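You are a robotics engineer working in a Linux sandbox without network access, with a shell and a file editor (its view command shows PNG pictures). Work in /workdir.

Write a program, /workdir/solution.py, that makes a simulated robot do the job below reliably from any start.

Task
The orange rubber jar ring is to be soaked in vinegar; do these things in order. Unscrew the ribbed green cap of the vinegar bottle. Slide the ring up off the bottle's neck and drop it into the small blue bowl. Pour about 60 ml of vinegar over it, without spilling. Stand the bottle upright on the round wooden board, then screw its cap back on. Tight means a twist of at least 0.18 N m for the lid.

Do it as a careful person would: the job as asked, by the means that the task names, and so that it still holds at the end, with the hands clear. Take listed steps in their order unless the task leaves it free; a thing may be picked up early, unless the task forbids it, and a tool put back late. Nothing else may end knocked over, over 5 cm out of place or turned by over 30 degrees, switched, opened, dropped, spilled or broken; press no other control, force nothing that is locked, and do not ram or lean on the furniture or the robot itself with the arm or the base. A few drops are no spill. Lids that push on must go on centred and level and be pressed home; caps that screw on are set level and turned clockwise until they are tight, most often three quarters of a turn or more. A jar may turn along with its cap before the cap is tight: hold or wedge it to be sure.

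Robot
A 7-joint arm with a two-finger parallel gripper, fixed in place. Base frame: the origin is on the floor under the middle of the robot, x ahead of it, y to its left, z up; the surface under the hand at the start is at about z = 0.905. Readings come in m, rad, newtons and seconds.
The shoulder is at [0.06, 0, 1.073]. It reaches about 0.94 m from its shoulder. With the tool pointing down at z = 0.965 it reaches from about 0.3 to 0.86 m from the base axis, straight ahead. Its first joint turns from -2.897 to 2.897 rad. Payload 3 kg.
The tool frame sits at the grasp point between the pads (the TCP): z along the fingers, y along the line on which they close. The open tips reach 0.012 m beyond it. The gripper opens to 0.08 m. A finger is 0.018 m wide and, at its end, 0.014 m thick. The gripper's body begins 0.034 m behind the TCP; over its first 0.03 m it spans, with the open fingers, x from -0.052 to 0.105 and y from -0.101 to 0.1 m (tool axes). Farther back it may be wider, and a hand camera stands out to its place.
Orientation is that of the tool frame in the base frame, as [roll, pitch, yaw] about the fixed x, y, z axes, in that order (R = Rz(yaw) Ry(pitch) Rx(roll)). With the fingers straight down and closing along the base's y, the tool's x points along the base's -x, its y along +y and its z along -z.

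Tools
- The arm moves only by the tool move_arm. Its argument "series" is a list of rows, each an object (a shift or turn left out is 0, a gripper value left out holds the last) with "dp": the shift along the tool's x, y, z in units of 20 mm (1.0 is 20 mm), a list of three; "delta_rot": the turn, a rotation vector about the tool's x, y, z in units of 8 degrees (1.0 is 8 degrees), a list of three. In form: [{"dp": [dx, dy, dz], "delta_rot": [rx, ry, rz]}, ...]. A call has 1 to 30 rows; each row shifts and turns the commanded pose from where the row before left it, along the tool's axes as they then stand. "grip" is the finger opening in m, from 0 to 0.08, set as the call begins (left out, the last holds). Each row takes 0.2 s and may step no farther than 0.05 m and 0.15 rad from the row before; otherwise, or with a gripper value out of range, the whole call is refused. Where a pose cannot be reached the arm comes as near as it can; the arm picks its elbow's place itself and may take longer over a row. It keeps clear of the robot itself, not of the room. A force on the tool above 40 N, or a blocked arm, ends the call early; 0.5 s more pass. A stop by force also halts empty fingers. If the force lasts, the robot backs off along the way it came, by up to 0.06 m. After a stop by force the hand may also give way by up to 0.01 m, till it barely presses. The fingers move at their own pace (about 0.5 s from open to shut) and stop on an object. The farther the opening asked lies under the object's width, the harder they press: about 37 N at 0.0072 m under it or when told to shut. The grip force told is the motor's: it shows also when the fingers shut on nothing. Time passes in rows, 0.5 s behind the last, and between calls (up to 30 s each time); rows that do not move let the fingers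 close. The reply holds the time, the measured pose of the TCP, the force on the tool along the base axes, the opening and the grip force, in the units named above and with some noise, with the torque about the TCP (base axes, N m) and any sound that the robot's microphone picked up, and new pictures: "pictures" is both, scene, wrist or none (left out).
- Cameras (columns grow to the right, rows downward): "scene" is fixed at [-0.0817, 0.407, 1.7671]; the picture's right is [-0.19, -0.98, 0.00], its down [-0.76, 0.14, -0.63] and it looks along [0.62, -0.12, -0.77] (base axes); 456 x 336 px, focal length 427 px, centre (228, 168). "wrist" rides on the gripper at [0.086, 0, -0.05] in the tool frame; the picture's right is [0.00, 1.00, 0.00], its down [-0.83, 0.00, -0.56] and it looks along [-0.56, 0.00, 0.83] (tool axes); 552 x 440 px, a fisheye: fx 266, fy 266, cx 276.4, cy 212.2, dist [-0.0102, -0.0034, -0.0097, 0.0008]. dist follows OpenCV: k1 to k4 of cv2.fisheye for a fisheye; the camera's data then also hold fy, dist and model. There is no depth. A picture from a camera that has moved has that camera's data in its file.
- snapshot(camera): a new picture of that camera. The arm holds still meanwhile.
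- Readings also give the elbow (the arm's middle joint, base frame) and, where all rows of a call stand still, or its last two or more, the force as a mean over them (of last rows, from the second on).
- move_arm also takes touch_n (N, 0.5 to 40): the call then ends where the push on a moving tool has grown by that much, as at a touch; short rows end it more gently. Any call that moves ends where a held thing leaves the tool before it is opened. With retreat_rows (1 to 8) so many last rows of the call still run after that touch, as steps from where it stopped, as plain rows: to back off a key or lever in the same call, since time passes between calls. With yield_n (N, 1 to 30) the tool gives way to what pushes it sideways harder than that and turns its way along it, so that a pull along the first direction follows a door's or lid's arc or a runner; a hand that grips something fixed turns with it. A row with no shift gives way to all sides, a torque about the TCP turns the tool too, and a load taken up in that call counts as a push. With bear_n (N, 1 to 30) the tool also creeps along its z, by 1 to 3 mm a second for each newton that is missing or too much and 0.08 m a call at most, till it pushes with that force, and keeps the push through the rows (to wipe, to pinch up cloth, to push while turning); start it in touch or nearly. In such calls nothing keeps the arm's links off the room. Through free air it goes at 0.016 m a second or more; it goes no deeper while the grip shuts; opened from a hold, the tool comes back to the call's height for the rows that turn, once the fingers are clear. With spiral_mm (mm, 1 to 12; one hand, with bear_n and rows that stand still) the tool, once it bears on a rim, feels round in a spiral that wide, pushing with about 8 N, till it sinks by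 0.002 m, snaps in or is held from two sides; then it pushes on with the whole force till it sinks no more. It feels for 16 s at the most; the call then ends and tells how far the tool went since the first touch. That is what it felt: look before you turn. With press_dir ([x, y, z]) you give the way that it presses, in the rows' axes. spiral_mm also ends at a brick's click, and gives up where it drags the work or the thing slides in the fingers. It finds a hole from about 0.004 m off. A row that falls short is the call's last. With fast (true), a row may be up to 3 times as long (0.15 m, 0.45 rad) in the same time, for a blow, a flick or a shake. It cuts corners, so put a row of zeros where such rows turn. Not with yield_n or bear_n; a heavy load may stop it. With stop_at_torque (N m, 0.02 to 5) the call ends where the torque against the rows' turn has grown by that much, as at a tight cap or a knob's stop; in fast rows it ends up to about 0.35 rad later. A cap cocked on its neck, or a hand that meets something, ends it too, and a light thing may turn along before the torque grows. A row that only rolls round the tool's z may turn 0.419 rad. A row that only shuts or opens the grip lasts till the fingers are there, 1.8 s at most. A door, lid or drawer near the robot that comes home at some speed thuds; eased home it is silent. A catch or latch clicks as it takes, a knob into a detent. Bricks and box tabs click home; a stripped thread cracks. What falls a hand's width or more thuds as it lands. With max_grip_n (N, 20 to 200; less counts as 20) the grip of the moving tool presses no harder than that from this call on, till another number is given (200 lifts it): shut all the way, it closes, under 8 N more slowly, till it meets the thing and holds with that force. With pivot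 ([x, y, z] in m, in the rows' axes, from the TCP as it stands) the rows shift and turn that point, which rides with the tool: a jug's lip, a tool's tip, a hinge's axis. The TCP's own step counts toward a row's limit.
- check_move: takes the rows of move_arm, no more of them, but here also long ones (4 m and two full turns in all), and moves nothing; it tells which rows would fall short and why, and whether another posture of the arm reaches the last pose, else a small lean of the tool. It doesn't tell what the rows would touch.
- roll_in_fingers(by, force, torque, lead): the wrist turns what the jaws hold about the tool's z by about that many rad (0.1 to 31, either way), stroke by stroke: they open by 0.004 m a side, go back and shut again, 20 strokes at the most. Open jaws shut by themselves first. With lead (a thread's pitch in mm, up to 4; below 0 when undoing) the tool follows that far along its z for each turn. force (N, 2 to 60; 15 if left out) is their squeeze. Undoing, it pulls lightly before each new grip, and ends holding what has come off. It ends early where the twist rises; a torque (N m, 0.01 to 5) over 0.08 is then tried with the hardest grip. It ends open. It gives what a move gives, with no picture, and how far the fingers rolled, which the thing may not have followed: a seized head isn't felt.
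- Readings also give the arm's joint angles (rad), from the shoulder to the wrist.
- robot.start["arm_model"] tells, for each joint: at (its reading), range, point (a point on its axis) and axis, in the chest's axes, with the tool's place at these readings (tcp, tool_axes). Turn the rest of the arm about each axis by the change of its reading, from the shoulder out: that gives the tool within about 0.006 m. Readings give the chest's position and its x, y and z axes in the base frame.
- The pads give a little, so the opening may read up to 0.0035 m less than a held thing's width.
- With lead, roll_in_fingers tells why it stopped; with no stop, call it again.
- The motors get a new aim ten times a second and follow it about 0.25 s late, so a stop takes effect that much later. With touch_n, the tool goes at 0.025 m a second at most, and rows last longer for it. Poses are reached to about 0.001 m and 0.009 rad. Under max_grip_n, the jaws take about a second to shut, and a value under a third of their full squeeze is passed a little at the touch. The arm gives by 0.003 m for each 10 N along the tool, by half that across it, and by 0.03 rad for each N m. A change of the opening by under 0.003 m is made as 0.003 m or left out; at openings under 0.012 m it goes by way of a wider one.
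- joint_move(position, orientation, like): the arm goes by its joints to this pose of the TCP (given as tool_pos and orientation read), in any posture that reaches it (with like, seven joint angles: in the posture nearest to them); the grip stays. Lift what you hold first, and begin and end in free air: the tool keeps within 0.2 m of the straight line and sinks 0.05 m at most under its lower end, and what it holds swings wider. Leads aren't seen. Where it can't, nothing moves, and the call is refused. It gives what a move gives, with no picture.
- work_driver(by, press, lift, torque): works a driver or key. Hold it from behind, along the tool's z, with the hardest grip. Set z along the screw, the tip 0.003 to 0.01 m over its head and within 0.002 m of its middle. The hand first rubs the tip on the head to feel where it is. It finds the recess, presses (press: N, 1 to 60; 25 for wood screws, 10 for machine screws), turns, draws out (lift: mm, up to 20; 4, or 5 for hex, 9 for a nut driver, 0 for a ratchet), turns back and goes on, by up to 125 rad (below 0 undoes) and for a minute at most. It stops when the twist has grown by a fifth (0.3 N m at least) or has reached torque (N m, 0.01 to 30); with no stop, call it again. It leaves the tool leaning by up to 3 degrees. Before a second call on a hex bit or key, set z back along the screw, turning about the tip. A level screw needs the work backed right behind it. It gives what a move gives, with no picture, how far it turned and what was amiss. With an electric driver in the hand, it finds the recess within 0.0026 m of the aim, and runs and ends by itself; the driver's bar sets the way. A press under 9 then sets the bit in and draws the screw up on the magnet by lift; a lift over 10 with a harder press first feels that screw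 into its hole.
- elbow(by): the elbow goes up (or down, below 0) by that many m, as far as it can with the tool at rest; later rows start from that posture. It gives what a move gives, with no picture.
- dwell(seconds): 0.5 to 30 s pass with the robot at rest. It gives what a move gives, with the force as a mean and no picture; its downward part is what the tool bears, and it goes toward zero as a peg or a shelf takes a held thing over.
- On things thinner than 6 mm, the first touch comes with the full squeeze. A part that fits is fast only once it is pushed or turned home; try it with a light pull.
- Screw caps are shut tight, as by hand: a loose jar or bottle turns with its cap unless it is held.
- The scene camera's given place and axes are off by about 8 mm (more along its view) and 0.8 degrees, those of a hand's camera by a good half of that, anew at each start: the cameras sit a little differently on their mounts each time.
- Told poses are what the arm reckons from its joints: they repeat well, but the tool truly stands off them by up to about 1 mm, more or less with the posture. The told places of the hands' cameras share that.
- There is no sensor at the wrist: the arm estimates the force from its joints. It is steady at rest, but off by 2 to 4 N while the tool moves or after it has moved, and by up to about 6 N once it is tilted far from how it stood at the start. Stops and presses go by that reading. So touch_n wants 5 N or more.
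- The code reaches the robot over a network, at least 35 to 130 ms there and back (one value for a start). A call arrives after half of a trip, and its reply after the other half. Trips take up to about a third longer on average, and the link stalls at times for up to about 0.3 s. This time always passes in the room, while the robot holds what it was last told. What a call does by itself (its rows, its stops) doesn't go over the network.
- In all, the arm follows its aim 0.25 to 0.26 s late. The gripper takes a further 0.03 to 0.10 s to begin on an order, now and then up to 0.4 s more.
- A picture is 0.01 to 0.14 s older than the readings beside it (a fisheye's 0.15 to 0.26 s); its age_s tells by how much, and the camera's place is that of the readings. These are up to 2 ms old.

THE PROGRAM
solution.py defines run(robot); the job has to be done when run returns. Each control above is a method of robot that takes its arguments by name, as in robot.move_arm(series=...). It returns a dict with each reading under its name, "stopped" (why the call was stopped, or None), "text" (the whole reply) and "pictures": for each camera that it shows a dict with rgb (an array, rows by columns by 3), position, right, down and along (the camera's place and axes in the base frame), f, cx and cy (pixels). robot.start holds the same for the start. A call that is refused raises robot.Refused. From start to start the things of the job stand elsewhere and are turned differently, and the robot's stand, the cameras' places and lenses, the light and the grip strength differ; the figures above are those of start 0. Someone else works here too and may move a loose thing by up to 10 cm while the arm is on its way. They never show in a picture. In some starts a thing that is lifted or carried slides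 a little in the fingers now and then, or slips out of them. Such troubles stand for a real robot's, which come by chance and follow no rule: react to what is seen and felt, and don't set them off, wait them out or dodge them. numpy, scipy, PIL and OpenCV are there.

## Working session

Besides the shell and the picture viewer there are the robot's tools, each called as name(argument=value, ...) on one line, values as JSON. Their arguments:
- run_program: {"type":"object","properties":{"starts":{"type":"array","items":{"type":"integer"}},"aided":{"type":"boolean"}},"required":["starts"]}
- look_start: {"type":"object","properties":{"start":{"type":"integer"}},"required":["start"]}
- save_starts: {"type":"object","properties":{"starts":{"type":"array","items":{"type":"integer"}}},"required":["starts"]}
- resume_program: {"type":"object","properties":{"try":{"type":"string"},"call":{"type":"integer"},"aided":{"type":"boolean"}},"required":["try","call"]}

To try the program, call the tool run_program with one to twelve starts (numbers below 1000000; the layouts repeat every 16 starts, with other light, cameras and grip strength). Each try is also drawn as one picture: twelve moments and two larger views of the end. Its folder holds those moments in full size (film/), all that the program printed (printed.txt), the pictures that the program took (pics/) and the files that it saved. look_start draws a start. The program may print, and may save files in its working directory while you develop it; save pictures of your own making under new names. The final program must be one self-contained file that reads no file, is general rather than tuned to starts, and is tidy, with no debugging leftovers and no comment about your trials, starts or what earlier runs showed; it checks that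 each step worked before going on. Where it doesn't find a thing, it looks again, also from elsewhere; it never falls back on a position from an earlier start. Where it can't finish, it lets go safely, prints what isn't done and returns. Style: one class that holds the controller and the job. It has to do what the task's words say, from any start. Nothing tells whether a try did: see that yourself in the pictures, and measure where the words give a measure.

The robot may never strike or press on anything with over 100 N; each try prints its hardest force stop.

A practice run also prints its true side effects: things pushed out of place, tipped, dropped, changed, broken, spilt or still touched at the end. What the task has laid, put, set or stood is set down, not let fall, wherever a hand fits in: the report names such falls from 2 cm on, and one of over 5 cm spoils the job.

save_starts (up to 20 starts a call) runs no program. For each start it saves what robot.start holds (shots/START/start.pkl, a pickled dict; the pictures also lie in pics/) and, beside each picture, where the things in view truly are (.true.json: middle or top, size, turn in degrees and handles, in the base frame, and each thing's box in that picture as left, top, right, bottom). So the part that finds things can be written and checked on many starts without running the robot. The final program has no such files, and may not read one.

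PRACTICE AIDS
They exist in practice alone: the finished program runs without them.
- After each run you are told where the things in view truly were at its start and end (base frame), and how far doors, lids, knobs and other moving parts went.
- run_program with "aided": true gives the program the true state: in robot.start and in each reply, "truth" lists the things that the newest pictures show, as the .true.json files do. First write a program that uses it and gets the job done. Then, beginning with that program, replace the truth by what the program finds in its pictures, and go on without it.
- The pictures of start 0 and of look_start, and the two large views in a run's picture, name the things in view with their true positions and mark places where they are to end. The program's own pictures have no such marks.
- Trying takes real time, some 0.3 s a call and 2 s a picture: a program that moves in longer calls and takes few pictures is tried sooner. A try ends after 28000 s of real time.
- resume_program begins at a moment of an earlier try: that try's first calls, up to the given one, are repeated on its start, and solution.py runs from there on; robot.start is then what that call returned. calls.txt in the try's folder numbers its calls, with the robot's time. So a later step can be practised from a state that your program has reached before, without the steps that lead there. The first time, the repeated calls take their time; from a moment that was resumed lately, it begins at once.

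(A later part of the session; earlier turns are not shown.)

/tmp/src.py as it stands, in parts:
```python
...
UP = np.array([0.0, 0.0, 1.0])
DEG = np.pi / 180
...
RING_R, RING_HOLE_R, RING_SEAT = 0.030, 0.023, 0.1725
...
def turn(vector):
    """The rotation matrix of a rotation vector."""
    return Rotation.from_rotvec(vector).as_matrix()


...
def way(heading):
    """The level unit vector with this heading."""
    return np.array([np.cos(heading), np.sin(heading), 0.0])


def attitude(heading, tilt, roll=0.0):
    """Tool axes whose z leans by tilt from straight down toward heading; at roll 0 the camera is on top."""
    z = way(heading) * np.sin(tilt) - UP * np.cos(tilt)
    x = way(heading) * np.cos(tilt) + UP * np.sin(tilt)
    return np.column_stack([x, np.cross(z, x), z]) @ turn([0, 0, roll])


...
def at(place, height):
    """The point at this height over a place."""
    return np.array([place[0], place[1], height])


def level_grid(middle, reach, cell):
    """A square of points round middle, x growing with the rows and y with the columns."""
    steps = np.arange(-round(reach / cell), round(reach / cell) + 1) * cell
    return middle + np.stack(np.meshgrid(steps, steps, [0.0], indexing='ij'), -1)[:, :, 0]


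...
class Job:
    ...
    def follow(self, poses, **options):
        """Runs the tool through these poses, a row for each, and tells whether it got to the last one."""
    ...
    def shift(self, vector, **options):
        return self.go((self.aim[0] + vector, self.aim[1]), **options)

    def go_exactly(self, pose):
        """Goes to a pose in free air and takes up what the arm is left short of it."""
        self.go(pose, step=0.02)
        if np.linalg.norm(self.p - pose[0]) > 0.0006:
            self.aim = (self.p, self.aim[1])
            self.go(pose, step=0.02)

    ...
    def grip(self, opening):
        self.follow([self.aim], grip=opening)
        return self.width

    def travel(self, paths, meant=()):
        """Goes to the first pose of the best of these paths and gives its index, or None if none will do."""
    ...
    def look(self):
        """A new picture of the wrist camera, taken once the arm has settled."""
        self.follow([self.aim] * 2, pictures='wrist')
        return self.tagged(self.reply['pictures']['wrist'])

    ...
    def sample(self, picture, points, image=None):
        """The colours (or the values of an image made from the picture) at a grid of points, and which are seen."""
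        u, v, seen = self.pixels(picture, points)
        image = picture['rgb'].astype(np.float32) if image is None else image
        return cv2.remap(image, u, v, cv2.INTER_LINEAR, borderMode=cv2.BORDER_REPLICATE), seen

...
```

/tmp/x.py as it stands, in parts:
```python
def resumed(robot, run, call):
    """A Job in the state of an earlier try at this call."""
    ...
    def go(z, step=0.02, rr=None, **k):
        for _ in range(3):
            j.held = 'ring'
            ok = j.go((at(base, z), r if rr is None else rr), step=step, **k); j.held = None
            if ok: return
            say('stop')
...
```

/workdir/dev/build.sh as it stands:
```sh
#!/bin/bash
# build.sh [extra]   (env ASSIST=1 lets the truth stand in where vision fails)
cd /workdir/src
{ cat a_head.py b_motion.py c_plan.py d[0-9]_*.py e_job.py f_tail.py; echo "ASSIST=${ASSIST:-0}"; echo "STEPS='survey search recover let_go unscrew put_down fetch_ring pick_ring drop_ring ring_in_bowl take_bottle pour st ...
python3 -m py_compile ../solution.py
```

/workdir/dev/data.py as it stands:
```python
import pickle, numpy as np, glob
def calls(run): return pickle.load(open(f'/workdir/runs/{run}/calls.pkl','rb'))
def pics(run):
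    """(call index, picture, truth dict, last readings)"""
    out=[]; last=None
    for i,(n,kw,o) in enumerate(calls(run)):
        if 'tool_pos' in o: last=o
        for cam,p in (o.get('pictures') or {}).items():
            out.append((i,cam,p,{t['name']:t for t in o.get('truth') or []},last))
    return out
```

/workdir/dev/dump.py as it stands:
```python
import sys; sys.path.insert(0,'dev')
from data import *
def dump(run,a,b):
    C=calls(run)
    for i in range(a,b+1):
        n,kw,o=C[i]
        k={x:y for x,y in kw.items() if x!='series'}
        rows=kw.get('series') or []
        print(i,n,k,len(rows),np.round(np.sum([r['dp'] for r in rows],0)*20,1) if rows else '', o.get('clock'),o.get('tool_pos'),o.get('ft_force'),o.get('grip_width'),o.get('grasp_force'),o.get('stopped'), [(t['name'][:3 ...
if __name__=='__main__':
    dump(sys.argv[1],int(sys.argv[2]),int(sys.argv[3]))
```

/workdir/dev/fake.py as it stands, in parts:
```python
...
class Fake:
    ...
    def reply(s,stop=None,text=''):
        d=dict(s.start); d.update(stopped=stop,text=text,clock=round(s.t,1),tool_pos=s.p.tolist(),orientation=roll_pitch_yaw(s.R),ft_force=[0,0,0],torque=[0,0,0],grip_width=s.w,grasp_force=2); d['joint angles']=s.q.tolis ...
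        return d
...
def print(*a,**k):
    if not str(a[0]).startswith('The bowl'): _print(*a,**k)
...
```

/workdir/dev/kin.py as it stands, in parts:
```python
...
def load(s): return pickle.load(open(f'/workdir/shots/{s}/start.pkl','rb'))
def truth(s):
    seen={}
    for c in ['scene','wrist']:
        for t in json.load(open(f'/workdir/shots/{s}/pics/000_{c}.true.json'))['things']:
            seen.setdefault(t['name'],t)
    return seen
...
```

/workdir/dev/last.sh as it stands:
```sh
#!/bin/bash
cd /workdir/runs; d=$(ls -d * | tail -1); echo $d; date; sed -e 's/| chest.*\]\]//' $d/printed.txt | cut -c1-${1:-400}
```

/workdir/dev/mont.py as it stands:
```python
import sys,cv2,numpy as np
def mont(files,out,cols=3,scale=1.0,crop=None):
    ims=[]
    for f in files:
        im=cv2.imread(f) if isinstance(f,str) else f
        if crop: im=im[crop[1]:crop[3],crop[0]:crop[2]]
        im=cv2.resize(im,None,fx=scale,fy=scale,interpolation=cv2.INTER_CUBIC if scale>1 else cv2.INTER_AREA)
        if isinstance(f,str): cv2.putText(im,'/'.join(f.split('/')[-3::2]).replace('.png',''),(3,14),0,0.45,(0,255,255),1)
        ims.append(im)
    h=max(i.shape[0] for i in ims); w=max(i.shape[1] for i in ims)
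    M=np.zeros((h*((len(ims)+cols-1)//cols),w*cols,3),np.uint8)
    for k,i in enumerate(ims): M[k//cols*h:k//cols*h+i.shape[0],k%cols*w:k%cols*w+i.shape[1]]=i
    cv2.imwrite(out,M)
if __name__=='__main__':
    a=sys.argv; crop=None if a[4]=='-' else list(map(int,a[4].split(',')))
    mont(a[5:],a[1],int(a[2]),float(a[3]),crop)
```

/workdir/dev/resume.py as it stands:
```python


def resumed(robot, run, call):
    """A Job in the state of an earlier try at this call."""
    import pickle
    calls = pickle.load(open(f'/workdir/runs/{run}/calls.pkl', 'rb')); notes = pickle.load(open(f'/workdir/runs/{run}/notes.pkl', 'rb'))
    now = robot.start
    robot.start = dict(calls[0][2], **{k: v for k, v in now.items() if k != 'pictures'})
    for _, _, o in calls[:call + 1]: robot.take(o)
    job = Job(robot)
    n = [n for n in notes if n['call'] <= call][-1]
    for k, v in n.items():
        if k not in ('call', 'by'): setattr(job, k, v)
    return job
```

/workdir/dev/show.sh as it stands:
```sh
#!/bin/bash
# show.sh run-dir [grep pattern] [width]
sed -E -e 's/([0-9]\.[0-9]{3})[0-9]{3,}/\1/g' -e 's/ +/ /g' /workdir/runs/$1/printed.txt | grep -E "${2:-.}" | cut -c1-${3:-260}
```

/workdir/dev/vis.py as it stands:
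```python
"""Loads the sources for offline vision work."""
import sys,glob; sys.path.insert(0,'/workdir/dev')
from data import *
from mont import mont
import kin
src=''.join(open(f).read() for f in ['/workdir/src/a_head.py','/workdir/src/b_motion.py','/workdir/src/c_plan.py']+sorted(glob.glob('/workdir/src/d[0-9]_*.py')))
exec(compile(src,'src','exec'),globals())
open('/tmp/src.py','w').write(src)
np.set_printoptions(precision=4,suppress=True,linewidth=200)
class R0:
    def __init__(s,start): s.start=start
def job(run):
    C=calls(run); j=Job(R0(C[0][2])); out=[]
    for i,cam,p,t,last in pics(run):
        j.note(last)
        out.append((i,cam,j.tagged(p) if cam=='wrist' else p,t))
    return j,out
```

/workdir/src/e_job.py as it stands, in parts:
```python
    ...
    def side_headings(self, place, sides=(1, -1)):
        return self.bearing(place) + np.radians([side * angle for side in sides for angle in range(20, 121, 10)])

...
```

resume_program(try="026_start54", call=226, aided=true)

```text
start 54: the program ran to its end; ended at 371 s after 35 calls; force stops 0; side effects: none; picture: runs/028_start54/film.png
truly, at the start (base frame, m): condiment bottle middle [0.491, 0.613, 1.021], turned 8.0 degrees; rubber jar seal middle [0.491, 0.613, 1.077], turned 8.0 degrees; small bowl middle [0.473, 0.408, 0.938], turned 11.0 degrees; round cheese board middle [0.77, 0.36, 0.912], turned -23.0 degrees
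truly, at the end (base frame, m): condiment bottle middle [0.472, 0.612, 1.021], turned 26.0 degrees; rubber jar seal middle [0.427, 0.759, 0.933], turned 137.0 degrees; small bowl middle [0.473, 0.408, 0.938], turned 11.0 degrees; round cheese board middle [0.77, 0.36, 0.912], turned -23.0 degrees; lid middle [0.284, 0.601, 0.914], turned 168.0 degrees; garden magazine middle [0.539, 0.929, 0.912], turned -43.0 degrees; garden magazine middle [0.552, 0.933, 0.907], turned -47.0 degrees
trial 6.5 0.027 0.028 1.16 0 200
    pinch z 1.0714 w 0.0584 gf 41.4 dz 6.6 tilt 0 
    UP z 1.1599 w 0.0296 gf 13.0 dz -7.9 tilt 2 
    released z 1.1535 w 0.0796 gf 0.1 dz -29.5 tilt 61 
comb False
    combed z 1.1482 w 0.0396 gf 0.2 dz -68.2 tilt 16 LEFT
trial 6.5 0.027 0.028 1.16 0 200
    pinch z 1.0730 w 0.0516 gf 41.5 dz 18.0 tilt 35 
    UP z 1.1595 w 0.0452 gf 42.0 dz 14.5 tilt 26 
   [31] move_arm heard: thud
    released z 1.1313 w 0.0796 gf 0.2 dz -198.3 tilt 90 
    LOST z 1.1313 w 0.0796 gf 0.2 dz -198.3 tilt 90 
cpu 1
```

```bash
cd /workdir; dev/last.sh 200 | grep -v "^$" | grep -v "move_arm stopped"
```

```text
028_start54
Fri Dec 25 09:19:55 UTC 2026
trial 6.5 0.027 0.028 1.16 0 200
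    pinch z 1.0714 w 0.0584 gf 41.4 dz 6.6 tilt 0 
    UP z 1.1599 w 0.0296 gf 13.0 dz -7.9 tilt 2 
    released z 1.1535 w 0.0796 gf 0.1 dz -29.5 tilt 61 
comb False
    combed z 1.1482 w 0.0396 gf 0.2 dz -68.2 tilt 16 LEFT
trial 6.5 0.027 0.028 1.16 0 200
    pinch z 1.0730 w 0.0516 gf 41.5 dz 18.0 tilt 35 
    UP z 1.1595 w 0.0452 gf 42.0 dz 14.5 tilt 26 
   [31] move_arm heard: thud
    released z 1.1313 w 0.0796 gf 0.2 dz -198.3 tilt 90 
    LOST z 1.1313 w 0.0796 gf 0.2 dz -198.3 tilt 90 
cpu 1
```

```bash
cd /workdir; cat dev/resume.py > /tmp/x.py; cat >> /tmp/x.py <<'E'

def run(robot):
    j = resumed(robot, '026_start54', 226)
    j.held = None
    base, r = j.aim
    def ring(): return robot.truth['rubber jar seal']
    def say(tag):
        t = ring(); b = robot.truth['condiment bottle']
        print('   ', tag, 'z %.4f w %.4f gf %.1f ring in tool' % (j.p[2], j.width, j.reply['grasp_force']), ((np.array(t['centre']) - j.p) @ j.r * 1000).round(1), 'z', t['centre'][2], 'tilt', t['tilt'], 'bottle', b['centre'], b['tilt'], 'LEFT' if j.reply['stopped'] else '', flush=True)
    for h in (0.11, 0.125, 0.135, 0.14, 0.145, 0.15, 0.153, 0.156, 0.159):
        j.go((at(base, 0.905 + h), r), max_grip_n=20); j.grip(0.0); j.follow([j.aim] * 3); say('profile %.3f' % (h - 0.009)); j.grip(0.075)
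    j.go((at(base, 1.25), r), max_grip_n=200)
    place = j.place['bottle'] = at(robot.truth['condiment bottle']['centre'], 0.905)
    for pitch, tip, rise in [(0, .027, 0.003)] * 2 + [(0, .026, 0.003)] + [(10, .0255, 0.004)] * 2 + [(10, .0245, 0.004)] * 2 + [(0, .028, 0.002)]:
        print('trial', pitch, tip, rise)
        def paths_at(place):
            out = []
            for roll in (90, -90):
                for heading in j.side_headings(place):
                    rr = attitude(heading, (90 - pitch) * DEG, roll * DEG)
                    tcp = place + UP * (RING_SEAT + rise) - tip * way(heading) - 0.012 * rr[:, 2]
                    out.append([(tcp - 0.04 * rr[:, 2], rr), (tcp - 0.012 * rr[:, 2], rr), (tcp, rr), (tcp + 0.1 * UP, rr)])
            return out
        paths = paths_at(place)
        path = paths[j.travel(paths, ('bottle',))]
        j.grip(0.013); j.look()
        j.go_exactly(path[1]); j.go(path[2], step=0.004); j.look(); say('in')
        j.grip(0.0); j.look(); say('pinched')
        j.shift(0.03 * UP, step=0.008); say('30')
        j.shift(0.06 * UP, step=0.015); j.look(); say('90')
        if ring()['centre'][2] > 1.14:
            j.go((j.aim[0] + 0.05 * UP, j.aim[1] @ turn([0.6, 0, 0]))); say('swung'); j.go((path[2][0] + 0.09 * UP, path[2][1])); say('back')
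            j.shift(at(place - ring()['centre'], 0.0)); j.shift(-(ring()['centre'][2] - 1.083) * UP, step=0.01)
        j.grip(0.013); j.shift(-0.03 * j.r[:, 2]); j.look(); say('released')
        place = at(robot.truth['condiment bottle']['centre'], 0.905)
        if abs(ring()['centre'][2] - 1.078) > 0.005:
            say('LOST'); break
E
dev/build.sh /tmp/x.py
```

```text
(no output)
```

resume_program(try="026_start54", call=226, aided=true)

```text
start 54: the program ran to its end; ended at 537 s after 182 calls; force stops 0; side effects: none; picture: runs/029_start54/film.png
truly, at the start (base frame, m): condiment bottle middle [0.491, 0.613, 1.021], turned 8.0 degrees; rubber jar seal middle [0.491, 0.613, 1.077], turned 8.0 degrees; small bowl middle [0.473, 0.408, 0.938], turned 11.0 degrees; round cheese board middle [0.77, 0.36, 0.912], turned -23.0 degrees
truly, at the end (base frame, m): condiment bottle middle [0.49, 0.614, 1.021], turned 20.0 degrees; rubber jar seal middle [0.491, 0.615, 1.078], turned 21.0 degrees; small bowl middle [0.473, 0.408, 0.938], turned 11.0 degrees; round cheese board middle [0.77, 0.36, 0.912], turned -23.0 degrees; garden magazine middle [0.539, 0.929, 0.912], turned -43.0 degrees; garden magazine middle [0.552, 0.933, 0.907], turned -47.0 degrees
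9, 0.614, 1.021] 0 
trial 0 0.028 0.002
    in z 1.0797 w 0.0128 gf 0.0 ring in tool [ 0.5  1.8 41.5] z 1.078 tilt 7 bottle [0.49, 0.614, 1.021] 0 
    pinched z 1.0797 w 0.0000 gf 32.7 ring in tool [-0.5  1.8 41.8] z 1.078 tilt 8 bottle [0.49, 0.614, 1.021] 0 
    30 z 1.1093 w 0.0000 gf 33.2 ring in tool [-0.4 31.4 41.5] z 1.078 tilt 8 bottle [0.49, 0.614, 1.021] 0 
    90 z 1.1693 w 0.0000 gf 32.0 ring in tool [-1.  91.4 41.3] z 1.078 tilt 8 bottle [0.49, 0.614, 1.021] 0 
    released z 1.1690 w 0.0128 gf 0.0 ring in tool [-0.9 91.1 71.4] z 1.078 tilt 8 bottle [0.49, 0.614, 1.021] 0 
cpu 2
```

```bash
cd /workdir; dev/last.sh 200 | grep -v "^$" | grep -v "move_arm stopped"
```

```text
029_start54
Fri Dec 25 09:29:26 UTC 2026
    profile 0.101 z 1.0149 w 0.0652 gf 21.0 ring in tool [63.1 -0.7  4. ] z 1.078 tilt 0 bottle [0.49, 0.614, 1.021] 0 
    profile 0.116 z 1.0297 w 0.0656 gf 17.6 ring in tool [48.3 -0.8  4.1] z 1.078 tilt 0 bottle [0.49, 0.614, 1.021] 0 
    profile 0.126 z 1.0394 w 0.0656 gf 17.1 ring in tool [38.6 -0.9  4.4] z 1.078 tilt 0 bottle [0.49, 0.614, 1.021] 0 
    profile 0.131 z 1.0450 w 0.0656 gf 18.1 ring in tool [33.  -0.8  4. ] z 1.078 tilt 0 bottle [0.49, 0.614, 1.021] 0 
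    profile 0.136 z 1.0497 w 0.0640 gf 16.1 ring in tool [28.3 -0.9  4.2] z 1.078 tilt 0 bottle [0.49, 0.614, 1.021] 0 
    profile 0.141 z 1.0548 w 0.0608 gf 21.4 ring in tool [23.2 -0.6  4.2] z 1.078 tilt 0 bottle [0.49, 0.614, 1.021] 0 
    profile 0.144 z 1.0581 w 0.0588 gf 20.7 ring in tool [19.9 -0.8  4.5] z 1.078 tilt 0 bottle [0.49, 0.614, 1.021] 0 
    profile 0.147 z 1.0611 w 0.0568 gf 17.2 ring in tool [16.9 -0.8  4.4] z 1.078 tilt 0 bottle [0.49, 0.614, 1.021] 0 
    profile 0.150 z 1.0637 w 0.0552 gf 20.9 ring in tool [14.3 -0.6  4.5] z 1.078 tilt 0 bottle [0.49, 0.614, 1.021] 0 
trial 0 0.027 0.003
    in z 1.0802 w 0.0128 gf 0.0 ring in tool [ 0.6  2.2 38.6] z 1.078 tilt 0 bottle [0.49, 0.614, 1.021] 0 
    pinched z 1.0802 w 0.0020 gf 42.4 ring in tool [ 0.9  1.2 39.5] z 1.079 tilt 2 bottle [0.49, 0.614, 1.021] 0 
    30 z 1.1108 w 0.0020 gf 41.7 ring in tool [ 0.8  0.8 38.8] z 1.11 tilt 2 bottle [0.49, 0.614, 1.021] 0 
    90 z 1.1708 w 0.0020 gf 42.2 ring in tool [ 0.7  0.8 39.4] z 1.17 tilt 2 bottle [0.49, 0.614, 1.021] 0 
    swung z 1.2205 w 0.0020 gf 42.5 ring in tool [-0.1  0.7 39. ] z 1.242 tilt 33 bottle [0.49, 0.614, 1.021] 0 
    back z 1.1705 w 0.0020 gf 42.1 ring in tool [ 0.6  0.6 39.6] z 1.17 tilt 2 bottle [0.49, 0.614, 1.021] 0 
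    released z 1.0836 w 0.0128 gf 0.1 ring in tool [-0.7  5.6 69.6] z 1.078 tilt 2 bottle [0.49, 0.614, 1.021] 0 
trial 0 0.027 0.003
    in z 1.0809 w 0.0128 gf 0.0 ring in tool [-1.4  2.9 39.1] z 1.078 tilt 2 bottle [0.49, 0.614, 1.021] 0 
    pinched z 1.0809 w 0.0020 gf 41.4 ring in tool [-1.1  1.9 40.1] z 1.079 tilt 3 bottle [0.49, 0.614, 1.021] 0 
    30 z 1.1103 w 0.0020 gf 42.1 ring in tool [-0.8  2.3 40.3] z 1.108 tilt 3 bottle [0.49, 0.614, 1.021] 0 
    90 z 1.1706 w 0.0020 gf 42.1 ring in tool [-0.8  1.6 39.8] z 1.169 tilt 3 bottle [0.49, 0.614, 1.021] 0 
    swung z 1.2204 w 0.0020 gf 42.1 ring in tool [-0.8  1.5 40.3] z 1.242 tilt 32 bottle [0.49, 0.614, 1.021] 0 
    back z 1.1703 w 0.0020 gf 42.0 ring in tool [-0.5  2.1 40.5] z 1.168 tilt 3 bottle [0.49, 0.614, 1.021] 0 
    released z 1.0840 w 0.0128 gf 0.0 ring in tool [-0.6  5.9 70.6] z 1.078 tilt 2 bottle [0.49, 0.614, 1.021] 0 
trial 0 0.026 0.003
    in z 1.0806 w 0.0128 gf 0.0 ring in tool [ 0.1  2.6 38.5] z 1.078 tilt 2 bottle [0.49, 0.614, 1.021] 0 
    pinched z 1.0806 w 0.0020 gf 41.9 ring in tool [ 0.1  1.6 38.5] z 1.079 tilt 4 bottle [0.49, 0.614, 1.021] 0 
    30 z 1.1106 w 0.0020 gf 41.7 ring in tool [-0.2  1.6 38.8] z 1.109 tilt 3 bottle [0.49, 0.614, 1.021] 0 
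    90 z 1.1701 w 0.0020 gf 42.3 ring in tool [ 0.2  1.1 39.2] z 1.169 tilt 3 bottle [0.49, 0.614, 1.021] 0 
    swung z 1.2213 w 0.0020 gf 41.6 ring in tool [ 0.1  1.3 38.7] z 1.242 tilt 32 bottle [0.49, 0.614, 1.021] 0 
    back z 1.1705 w 0.0020 gf 41.9 ring in tool [ 0.4  1.4 39.4] z 1.169 tilt 2 bottle [0.49, 0.614, 1.021] 0 
    released z 1.0841 w 0.0128 gf 0.1 ring in tool [-0.6  6.2 70. ] z 1.078 tilt 5 bottle [0.49, 0.614, 1.021] 0 
trial 10 0.0255 0.004
    in z 1.0836 w 0.0128 gf 0.1 ring in tool [-0.9 -1.1 39.4] z 1.078 tilt 5 bottle [0.49, 0.614, 1.021] 0 
    pinched z 1.0837 w 0.0020 gf 42.5 ring in tool [-1.1 -1.9 39.1] z 1.079 tilt 6 bottle [0.49, 0.614, 1.021] 0 
    30 z 1.1133 w 0.0020 gf 42.4 ring in tool [-0.6 -1.5 39.6] z 1.108 tilt 6 bottle [0.49, 0.614, 1.021] 0 
    90 z 1.1739 w 0.0020 gf 41.8 ring in tool [-1.  -1.7 38.9] z 1.169 tilt 7 bottle [0.49, 0.614, 1.021] 0 
    swung z 1.2240 w 0.0020 gf 41.8 ring in tool [-0.3 -1.9 39.3] z 1.242 tilt 27 bottle [0.49, 0.614, 1.021] 0 
    back z 1.1739 w 0.0020 gf 42.2 ring in tool [-0.8 -0.8 39.3] z 1.168 tilt 7 bottle [0.49, 0.614, 1.021] 0 
    released z 1.0939 w 0.0128 gf 0.1 ring in tool [-1.   3.6 72.5] z 1.078 tilt 6 bottle [0.49, 0.614, 1.021] 0 
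trial 10 0.0255 0.004
    in z 1.0834 w 0.0128 gf 0.0 ring in tool [-1.1 -1.3 39. ] z 1.078 tilt 6 bottle [0.49, 0.614, 1.021] 0 
    pinched z 1.0835 w 0.0020 gf 41.7 ring in tool [-1.2 -1.2 39. ] z 1.078 tilt 6 bottle [0.49, 0.614, 1.021] 0 
    30 z 1.1130 w 0.0020 gf 41.9 ring in tool [-1.1 -0.7 39.1] z 1.107 tilt 7 bottle [0.49, 0.614, 1.021] 0 
    90 z 1.1732 w 0.0020 gf 42.0 ring in tool [-1.  -1.5 39.2] z 1.168 tilt 7 bottle [0.49, 0.614, 1.021] 0 
    swung z 1.2233 w 0.0020 gf 41.7 ring in tool [-0.9 -1.5 39.5] z 1.241 tilt 27 bottle [0.49, 0.614, 1.021] 0 
    back z 1.1732 w 0.0020 gf 41.8 ring in tool [-0.3 -0.5 39.3] z 1.167 tilt 7 bottle [0.49, 0.614, 1.021] 0 
    released z 1.0944 w 0.0128 gf 0.0 ring in tool [-0.4  4.  72. ] z 1.078 tilt 9 bottle [0.49, 0.614, 1.021] 0 
trial 10 0.0245 0.004
    in z 1.0831 w 0.0128 gf 0.1 ring in tool [ 0.1 -1.6 38.5] z 1.078 tilt 9 bottle [0.49, 0.614, 1.021] 0 
    pinched z 1.0833 w 0.0020 gf 42.3 ring in tool [-1.2 -1.3 38. ] z 1.078 tilt 6 bottle [0.49, 0.614, 1.021] 0 
    30 z 1.1126 w 0.0020 gf 42.1 ring in tool [-1.  -1.1 38.4] z 1.107 tilt 7 bottle [0.49, 0.614, 1.021] 0 
    90 z 1.1726 w 0.0020 gf 42.9 ring in tool [-1.1 -1.  37.7] z 1.167 tilt 7 bottle [0.49, 0.614, 1.021] 0 
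    swung z 1.2232 w 0.0020 gf 41.6 ring in tool [-0.8 -1.1 38.1] z 1.24 tilt 27 bottle [0.49, 0.614, 1.021] 0 
    back z 1.1728 w 0.0020 gf 42.3 ring in tool [-0.1 -0.8 38.3] z 1.167 tilt 8 bottle [0.49, 0.614, 1.021] 0 
    released z 1.0938 w 0.0128 gf 0.1 ring in tool [-0.9  3.9 70.7] z 1.078 tilt 7 bottle [0.49, 0.614, 1.021] 0 
trial 10 0.0245 0.004
    in z 1.0837 w 0.0128 gf 0.1 ring in tool [-1.1 -0.8 38.1] z 1.078 tilt 7 bottle [0.49, 0.614, 1.021] 0 
    pinched z 1.0839 w 0.0020 gf 41.3 ring in tool [-1.1 -0.6 38.1] z 1.078 tilt 7 bottle [0.49, 0.614, 1.021] 0 
    30 z 1.1138 w 0.0020 gf 42.0 ring in tool [-0.2 -0.8 38.2] z 1.108 tilt 8 bottle [0.49, 0.614, 1.021] 0 
    90 z 1.1736 w 0.0020 gf 42.1 ring in tool [-1.1 -1.  38. ] z 1.168 tilt 8 bottle [0.49, 0.614, 1.021] 0 
    swung z 1.2240 w 0.0020 gf 42.0 ring in tool [-0.7 -0.5 37.9] z 1.24 tilt 26 bottle [0.49, 0.614, 1.021] 0 
    back z 1.1740 w 0.0020 gf 42.1 ring in tool [-0.7 -0.7 38.3] z 1.168 tilt 8 bottle [0.49, 0.614, 1.021] 0 
    released z 1.0940 w 0.0128 gf 0.1 ring in tool [-0.3  3.9 70.1] z 1.078 tilt 7 bottle [0.49, 0.614, 1.021] 0 
trial 0 0.028 0.002
    in z 1.0797 w 0.0128 gf 0.0 ring in tool [ 0.5  1.8 41.5] z 1.078 tilt 7 bottle [0.49, 0.614, 1.021] 0 
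    pinched z 1.0797 w 0.0000 gf 32.7 ring in tool [-0.5  1.8 41.8] z 1.078 tilt 8 bottle [0.49, 0.614, 1.021] 0 
    30 z 1.1093 w 0.0000 gf 33.2 ring in tool [-0.4 31.4 41.5] z 1.078 tilt 8 bottle [0.49, 0.614, 1.021] 0 
    90 z 1.1693 w 0.0000 gf 32.0 ring in tool [-1.  91.4 41.3] z 1.078 tilt 8 bottle [0.49, 0.614, 1.021] 0 
    released z 1.1690 w 0.0128 gf 0.0 ring in tool [-0.9 91.1 71.4] z 1.078 tilt 8 bottle [0.49, 0.614, 1.021] 0 
cpu 2
```

```bash
cd /workdir; ls runs/029_start54/pics | grep png | head -8 | tr '\n' ' '; ls runs/026_start51/pics | grep png | tail -8| tr '\n' ' '; dev/show.sh 026_start51 "" 250 | tail -32; grep -h "MOVED" runs/*/printed.txt | head -20; cat runs/026_start51/*.txt | grep -i "side eff" | head
```

```text
309_wrist.png 313_wrist.png 316_wrist.png 319_wrist.png 326_wrist.png 329_wrist.png 332_wrist.png 335_wrist.png 103_wrist.png 105_wrist.png 108_wrist.png 124_wrist.png 126_wrist.png 128_wrist.png 143_wrist.png 156_wrist.png  sight bottle [-0.7 -1.1]
 sight bottle [-1.3 -0.5]
 aimed bottle [-0.2 -0.2]
[113] 154.4s twist 233.333 rise 1.3 0.065 [-0.6261 0.2049] | p [0.5442 0.622 1.1445] F [-0.5, 1.2, 9.2] w 0.0306 30.8 con[0.545, 0.622, 1.022] y-170 t0 lid[0.545, 0.622, 1.136] y-115 t1 rub[0.545, 0.622, 1.078] y-170 t0
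[114] 156.2s twist 266.667 rise 1.3 0.132 [0.0739 0.6049] | p [0.5449 0.6224 1.1445] F [-0.7, 1.6, 9.7] w 0.0306 31.0 con[0.545, 0.622, 1.022] y-170 t0 lid[0.545, 0.622, 1.136] y-82 t0 rub[0.545, 0.622, 1.078] y-170 t0
[118] 160.5s lift test 0.497 0.032 | p [0.5563 0.6137 1.1748] F [0.3, -1.1, -0.1] w 0.0306 31.0 con[0.545, 0.622, 1.021] y-170 t0 lid[0.557, 0.614, 1.166] y-82 t0 rub[0.545, 0.622, 1.078] y-170 t0
[119] 161.6s >> put_down [-0.08 0.57 1.22 1.58 -0.79 0.74 -2.75] | p [0.5316 0.5825 1.2043] F [2.5, 0.1, -0.6] w 0.0306 30.7 con[0.545, 0.622, 1.021] y-170 t0 lid[0.532, 0.583, 1.195] y-82 t0 rub[0.545, 0.622, 1.078] y-170 t0
 [122] move_arm stopped in row 3: the held thing left the tool; the commanded pose is now the measured one
[122] 167.2s !!RAISED put_down RuntimeError('the arm was stopped: stopped in row 3: the held thing left the tool; the commanded pose is now the measured one') | p [0.5392 0.3117 0.9446] F [-1.9, 0.5, 3.3] w 0.0 23.5 con[0.545, 0.622, 1.021] y-170 t0 
Trouble: the arm was stopped: stopped in row 3: the held thing left the tool; the commanded pose is now the measured one.
[122] 167.2s >> recover [ 0.34 0.28 0.41 2.11 -0.97 1. -0.97] | p [0.5392 0.3117 0.9446] F [-1.9, 0.5, 3.3] w 0.0 23.5 con[0.545, 0.622, 1.021] y-170 t0 lid[0.501, 0.348, 0.914] y-80 t180 rub[0.545, 0.622, 1.078] y-170 t0
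Traceback (most recent call last):
 File "solution.py", line 1318, in run
 _run(spy)
 ~~~~^^^^^
 File "solution.py", line 1226, in run
 Job(robot).work()
 ~~~~~~~~~~~~~~~^^
 File "solution.py", line 1219, in work
 if not self.attempt(step, 6):
 ~~~~~~~~~~~~^^^^^^^^^
 File "solution.py", line 1204, in attempt
 step()
 ~~~~^^
 File "solution.py", line 966, in uncap
 if not self.see('cap', self.look()):
 ~~~~~~~~^^^^^^^^^^^^^^^^^^^^
 File "solution.py", line 623, in see
 place, score = self.spot(name, [picture], self.place[name], reach)
 ~~~~~~~~~~^^^^^^
KeyError: 'cap'
cpu 9
   [95] !!MOVED small bowl [0.397, 0.52, 0.938] -> [0.337, 0.522, 0.938]
   [96] !!MOVED small bowl [0.337, 0.522, 0.938] -> [0.327, 0.522, 0.938]
```

```bash
cd /workdir; python3 dev/mont.py /tmp/v.png 3 0.8 - runs/029_start54/pics/{309,313,316,319}_wrist.png runs/026_start51/pics/{143,156}_wrist.png; python3 dev/dump.py 026_start51 119 130 | cut -c1-420;  python3 dev/dump.py 026_start58 178 186 | cut -c1-420; grep -l MOVED runs/*/printed.txt
```

```text
119 move_arm {} 2 [-13.   -1.8 -48.2] 161.6 [0.5316, 0.5825, 1.2043] [2.5, 0.1, -0.6] 0.0306 30.7 None [('con', [0.545, 0.622, 1.021], 0), ('rub', [0.545, 0.622, 1.078], 0), ('lid', [0.532, 0.583, 1.195], 0)]
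120 joint_move {'position': [0.5080398301603833, 0.4610335105691279, 1.1458600155802878], 'orientation': [3.0705404568211763, -0.4508436745370176, 0.15497078683781187], 'like': [-0.009851414807795602, 0.1604715480730001, 0.9402918807188406, 1.8414606687340858, -0.5912134630426769, 0.991352472760207, -2.0969481385409803]} 0  163.5 [0.5077, 0.4605, 1.146] [-1.5, -0.9, 0.2] 0.0306 31.3 None [('con', [0.545, 0.622, 1.021
121 joint_move {'position': [0.539, 0.312, 0.9936656112923515], 'orientation': [-3.141592653589793, -0.6632251157578454, -0.7853981633974482], 'like': [0.33595744332231314, 0.19373579041800562, 0.42505586755709646, 2.099672427178561, -0.8895308882416757, 1.0558969336283153, -1.0673467446776668]} 0  165.7 [0.5392, 0.3117, 0.9942] [-1.8, -0.4, 0.9] 0.0306 30.6 None [('con', [0.545, 0.622, 1.021], 0), ('rub', [0.545, 0.
122 move_arm {} 3 [-30.8  -0.   39.4] 167.2 [0.5392, 0.3117, 0.9446] [-1.9, 0.5, 3.3] 0.0 23.5 stopped in row 3: the held thing left the tool; the commanded pose is now the measured one [('con', [0.545, 0.622, 1.021], 0), ('rub', [0.545, 0.622, 1.078], 0), ('lid', [0.501, 0.348, 0.914], 180)]
123 dwell {'seconds': 0.5} 0  168.3 [0.5393, 0.3116, 0.9445] [-1.8, 0.5, 2.3] 0.0 23.6 None [('con', [0.545, 0.622, 1.021], 0), ('rub', [0.545, 0.622, 1.078], 0), ('lid', [0.501, 0.348, 0.914], 180)]
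124 move_arm {} 1 [0.  0.  0.2] 169.2 [0.5393, 0.3116, 0.9445] [-1.8, 0.5, 2.3] 0.0 23.8 None [('con', [0.545, 0.622, 1.021], 0), ('rub', [0.545, 0.622, 1.078], 0), ('lid', [0.501, 0.348, 0.914], 180)]
125 move_arm {'grip': 0.008} 1 [0. 0. 0.] 170.2 [0.5393, 0.3116, 0.9445] [-1.8, 0.5, 2.3] 0.008 0.1 None [('con', [0.545, 0.622, 1.021], 0), ('rub', [0.545, 0.622, 1.078], 0), ('lid', [0.501, 0.348, 0.914], 180)]
126 move_arm {'grip': 0.08} 1 [0. 0. 0.] 171.4 [0.5393, 0.3116, 0.9445] [-1.7, 0.5, 2.3] 0.08 0.0 None [('con', [0.545, 0.622, 1.021], 0), ('rub', [0.545, 0.622, 1.078], 0), ('lid', [0.501, 0.348, 0.914], 180)]
127 move_arm {} 1 [ -0.   0. -15.] 172.2 [0.5326, 0.3178, 0.9557] [-2.0, 0.0, 1.7] 0.08 0.1 None [('con', [0.545, 0.622, 1.021], 0), ('rub', [0.545, 0.622, 1.078], 0), ('lid', [0.501, 0.348, 0.914], 180)]
128 move_arm {} 3 [ 11.3  -0.1 -54.6] 173.6 [0.5152, 0.3352, 1.0065] [-0.9, -0.1, 1.1] 0.08 0.0 None [('con', [0.545, 0.622, 1.021], 0), ('rub', [0.545, 0.622, 1.078], 0), ('lid', [0.501, 0.348, 0.914], 180)]
129 move_arm {'pictures': 'wrist'} 2 [0. 0. 0.] 174.6 [0.5153, 0.3352, 1.0062] [-1.0, -0.1, 1.1] 0.08 0.0 None [('con', [0.545, 0.622, 1.021], 0), ('rub', [0.545, 0.622, 1.078], 0), ('lid', [0.501, 0.348, 0.914], 180)]
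178 move_arm {} 1 [ 0. -0. 12.] 228.6 [0.585, 0.6319, 1.0218] [-0.8, 0.7, 0.8] 0.08 0.0 None [('con', [0.583, 0.638, 1.021], 0), ('rub', [0.302, 0.511, 0.913], 0), ('lid', [0.452, 0.328, 0.914], 0)]
179 move_arm {} 1 [ 0.3 -0.7 -0.1] 229.3 [0.5834, 0.6322, 1.0221] [-0.8, 1.4, 1.4] 0.08 0.1 None [('con', [0.583, 0.638, 1.021], 0), ('rub', [0.302, 0.511, 0.913], 0), ('lid', [0.452, 0.328, 0.914], 0)]
180 move_arm {'grip': 0.0} 1 [0. 0. 0.] 230.8 [0.5834, 0.6322, 1.0221] [-0.9, 1.3, 1.4] 0.0655 43.1 None [('con', [0.583, 0.638, 1.021], 0), ('rub', [0.302, 0.511, 0.913], 0), ('lid', [0.452, 0.328, 0.914], 0)]
181 move_arm {} 5 [80.  0. -0.] 232.7 [0.5841, 0.6321, 1.1054] [0.5, -1.2, -0.4] 0.0271 43.1 stopped in row 5: the held thing left the tool; the commanded pose is now the measured one [('con', [0.585, 0.634, 1.022], 1), ('rub', [0.302, 0.511, 0.913], 0), ('lid', [0.452, 0.328, 0.914], 0)]
182 dwell {'seconds': 0.5} 0  233.7 [0.5842, 0.6322, 1.1054] [0.5, -1.1, 0.5] 0.0271 43.0 None [('con', [0.585, 0.634, 1.022], 1), ('rub', [0.302, 0.511, 0.913], 0), ('lid', [0.452, 0.328, 0.914], 0)]
183 move_arm {} 1 [-0.   0.1  0.1] 234.5 [0.5842, 0.6321, 1.1054] [0.6, -1.2, 0.6] 0.0271 42.9 None [('con', [0.585, 0.634, 1.022], 1), ('rub', [0.302, 0.511, 0.913], 0), ('lid', [0.452, 0.328, 0.914], 0)]
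184 move_arm {'touch_n': 6} 2 [-70.  -0.  -0.] 235.5 [0.5844, 0.6321, 1.1054] [0.9, -0.7, 0.7] 0.0271 43.2 stopped in row 1: the force on the tool changed by as much as was asked; the commanded pose now lies on the row's line, as far along as the tool got [('con', [0.586, 0.634, 1.022], 1), ('rub', [0.302, 0.511, 0.913], 0), ('lid', [0.452, 0.328, 0.914], 0)]
185 move_arm {'grip': 0.0351} 1 [0. 0. 0.] 236.5 [0.5844, 0.6322, 1.1053] [0.1, -1.1, 0.3] 0.0352 0.1 None [('con', [0.587, 0.634, 1.021], 0), ('rub', [0.302, 0.511, 0.913], 0), ('lid', [0.452, 0.328, 0.914], 0)]
186 move_arm {'grip': 0.08} 1 [0. 0. 0.] 237.6 [0.5844, 0.6322, 1.1054] [0.1, -1.0, 0.3] 0.08 0.1 None [('con', [0.587, 0.634, 1.021], 0), ('rub', [0.302, 0.511, 0.913], 0), ('lid', [0.452, 0.328, 0.914], 0)]
runs/016_start35/printed.txtTraceback (most recent call last):
  File "/workdir/dev/dump.py", line 11, in <module>
    dump(sys.argv[1],int(sys.argv[2]),int(sys.argv[3]))
    ~~~~^^^^^^^^^^^^^^^^^^^^^^^^^^^^^^^^^^^^^^^^^^^^^^^
  File "/workdir/dev/dump.py", line 6, in dump
    n,kw,o=C[i]
           ~^^^
IndexError: list index out of range
```

View /tmp/v.png

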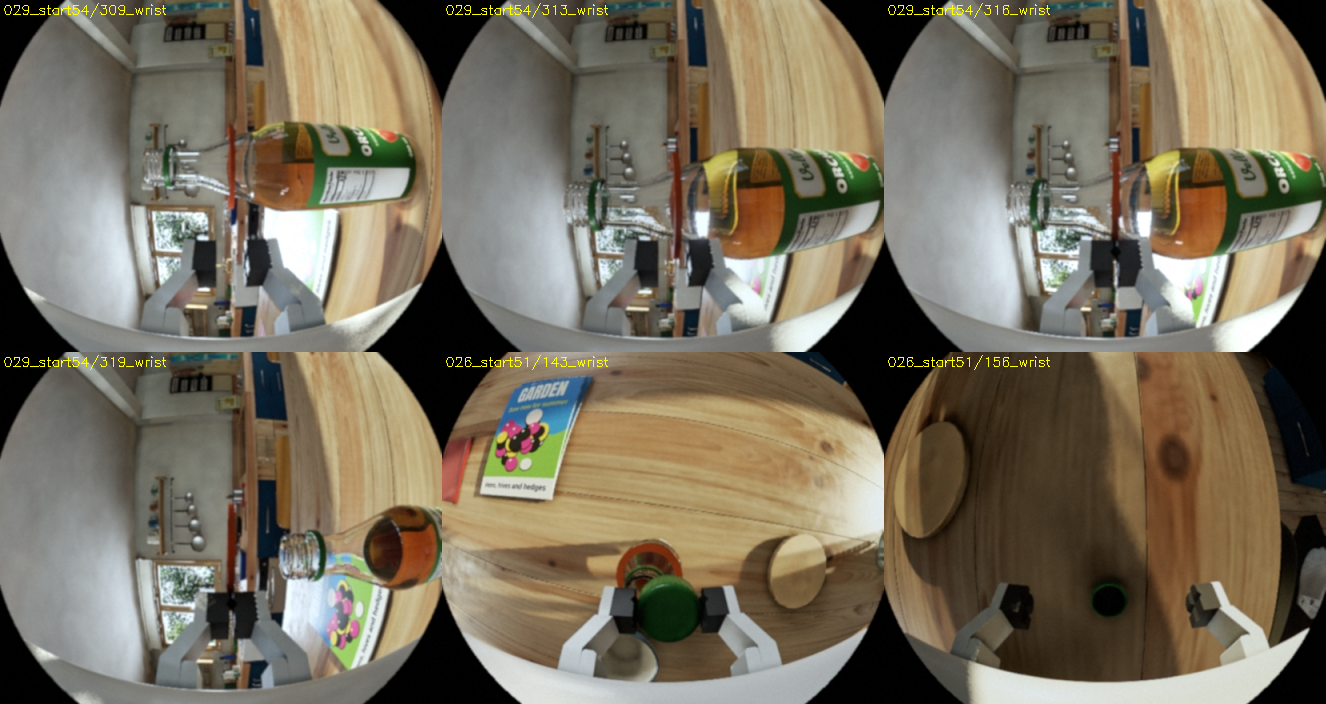

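```bash
cd /workdir; dev/show.sh 026_start50 "measured" 110; dev/show.sh 026_start55 "measured" 110; cat dev/t_vol8.py; cat > /tmp/b.py <<'E'
import sys; sys.path.insert(0,'dev')
from vis import *
import pickle
ims=[]
for run in sys.argv[1:]:
    j,P=job(run); N={n['call']:n for n in pickle.load(open(f'runs/{run}/notes.pkl','rb'))}
    row=[]
    for i,cam,p,t in P:
        n=N.get(i)
        if n and cam=='wrist' and n['held']=='bottle' and ('pour' in n['by'] or 'measure' in n['by']):
            j.mount,j.table,j.place=n['mount'],n['table'],n['place']
            g=level_grid(j.place['bowl']+0.022*UP,0.06,0.0005)
            im,_=j.sample(p,g); im=np.ascontiguousarray(im.clip(0,255).astype(np.uint8))[...,::-1].copy()
            cv2.putText(im,'%s %d %.1f'%(run[-2:],i,n['tip']/DEG),(2,12),0,0.45,(0,255,255),1)
            row.append(im)
    ims+=row[-6:]
mont(ims,'/tmp/v.png',6,1.0)
E
python3 /tmp/b.py 026_start50 026_start55
```

```text
 [87] move_arm stopped in row 1: the force on the tool passed its limit at 40 N (the readings are from after t
[87] 128.0s !!RAISED put_down RuntimeError('the arm was stopped: stopped in row 1: the force on the tool passe
Trouble: the arm was stopped: stopped in row 1: the force on the tool passed its limit at 40 N (the readings a
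 [115] move_arm stopped in row 4: the held thing left the tool; the commanded pose is now the measured one
[149] 211.6s measured 69.0 tint 0.0 0.0 edge None | p [0.5232 0.3782 1.1042] F [-1.6, 0.5, -9.3] w 0.0655 36.8
[157] 229.2s measured 72.525 tint 0.002 0.067 edge None | p [0.5258 0.3753 1.105 ] F [-1.7, 2.1, -9.3] w 0.065
[165] 247.6s measured 76.02 tint 0.0 0.009 edge None | p [0.5255 0.3751 1.1048] F [-2.3, 1.5, -8.6] w 0.0655 3
[173] 266.1s measured 78.885 tint 0.001 0.041 edge None | p [0.5249 0.3751 1.1053] F [-2.2, 1.6, -8.6] w 0.065
[181] 284.2s measured 81.291 tint 0.012 0.506 edge None | p [0.5235 0.3772 1.1046] F [-0.8, 1.5, -9.0] w 0.065
[189] 302.7s measured 83.296 tint 0.115 6.569 edge None | p [0.525 0.3761 1.1044] F [-2.5, 1.2, -9.5] w 0.0655
[197] 321.4s measured 85.187 tint 0.363 42.524 edge 26.941 | p [0.5245 0.3755 1.1049] F [-1.9, 1.1, -8.3] w 0.
[205] 340.3s measured 86.62 tint 0.532 82.553 edge 87.415 | p [0.5253 0.3754 1.1046] F [-0.9, 0.4, -7.8] w 0.0
 [96] move_arm stopped in row 4: the held thing left the tool; the commanded pose is now the measured one
[126] 174.6s measured 69.0 tint 0.0 0.0 edge None | p [0.5489 0.1368 1.1054] F [3.5, -3.0, -7.2] w 0.0647 43.8
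[134] 192.0s measured 72.296 tint -0.004 0.0 edge None | p [0.5469 0.1366 1.1051] F [3.9, -0.3, -6.6] w 0.0647
[142] 209.9s measured 75.733 tint 0.015 0.641 edge None | p [0.5463 0.1375 1.1054] F [4.1, -3.0, -4.5] w 0.064
[150] 227.8s measured 78.484 tint 0.218 14.82 edge None | p [0.5472 0.1364 1.1064] F [3.3, -1.2, -6.5] w 0.064
[160] 251.2s measured 80.088 tint 0.349 39.282 edge None | p [0.547 0.1365 1.106 ] F [2.3, -0.6, -7.3] w 0.064
[168] 269.4s measured 80.489 tint 0.355 40.822 edge 26.282 | p [0.5483 0.1368 1.106 ] F [2.7, -0.2, -4.5] w 0.
[176] 287.3s measured 81.807 tint 0.521 79.638 edge 67.64 | p [0.548 0.137 1.1062] F [3.0, -1.8, -5.5] w 0.064
from t_vol6 import *
ims=[]
def crop(j,p,c,txt):
    u,v,_=j.pixels(p,at(c,j.table+0.03)[None]); u,v=int(u[0]),int(v[0])
    im=cv2.copyMakeBorder(p['rgb'][...,::-1].copy(),100,100,100,100,0)[v+100-70:v+100+70,u+100-75:u+100+75]
    im=cv2.resize(im,None,fx=2.5,fy=2.5,interpolation=cv2.INTER_CUBIC); cv2.putText(im,txt,(3,14),0,0.5,(0,255,255),1); ims.append(im)
for run in('024_start38','025_start38'):
    j,out=looks(run)
    for k,(n,p) in enumerate(out):
        if abs(p['hand'][0][2]-1.106)>0.01 or p['hand'][1][2,0]>0.95 or not 78<n['poured']<82: continue
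        crop(j,p,n['place']['bowl'],'%s %d'%(run[:3],n['poured']))
for run,k in(('016_start34',-3),('016_start46',-2),('016_start46',-1)):
    j,out=t_vol0.peeks(run); n,p,t=out[k]; j.mount,j.table,j.wood=n['mount'],n['table'],n['wood']; crop(j,p,n['place']['bowl'],run[-2:]+' %d'%k)
mont(ims,'/tmp/m.png',4)
```

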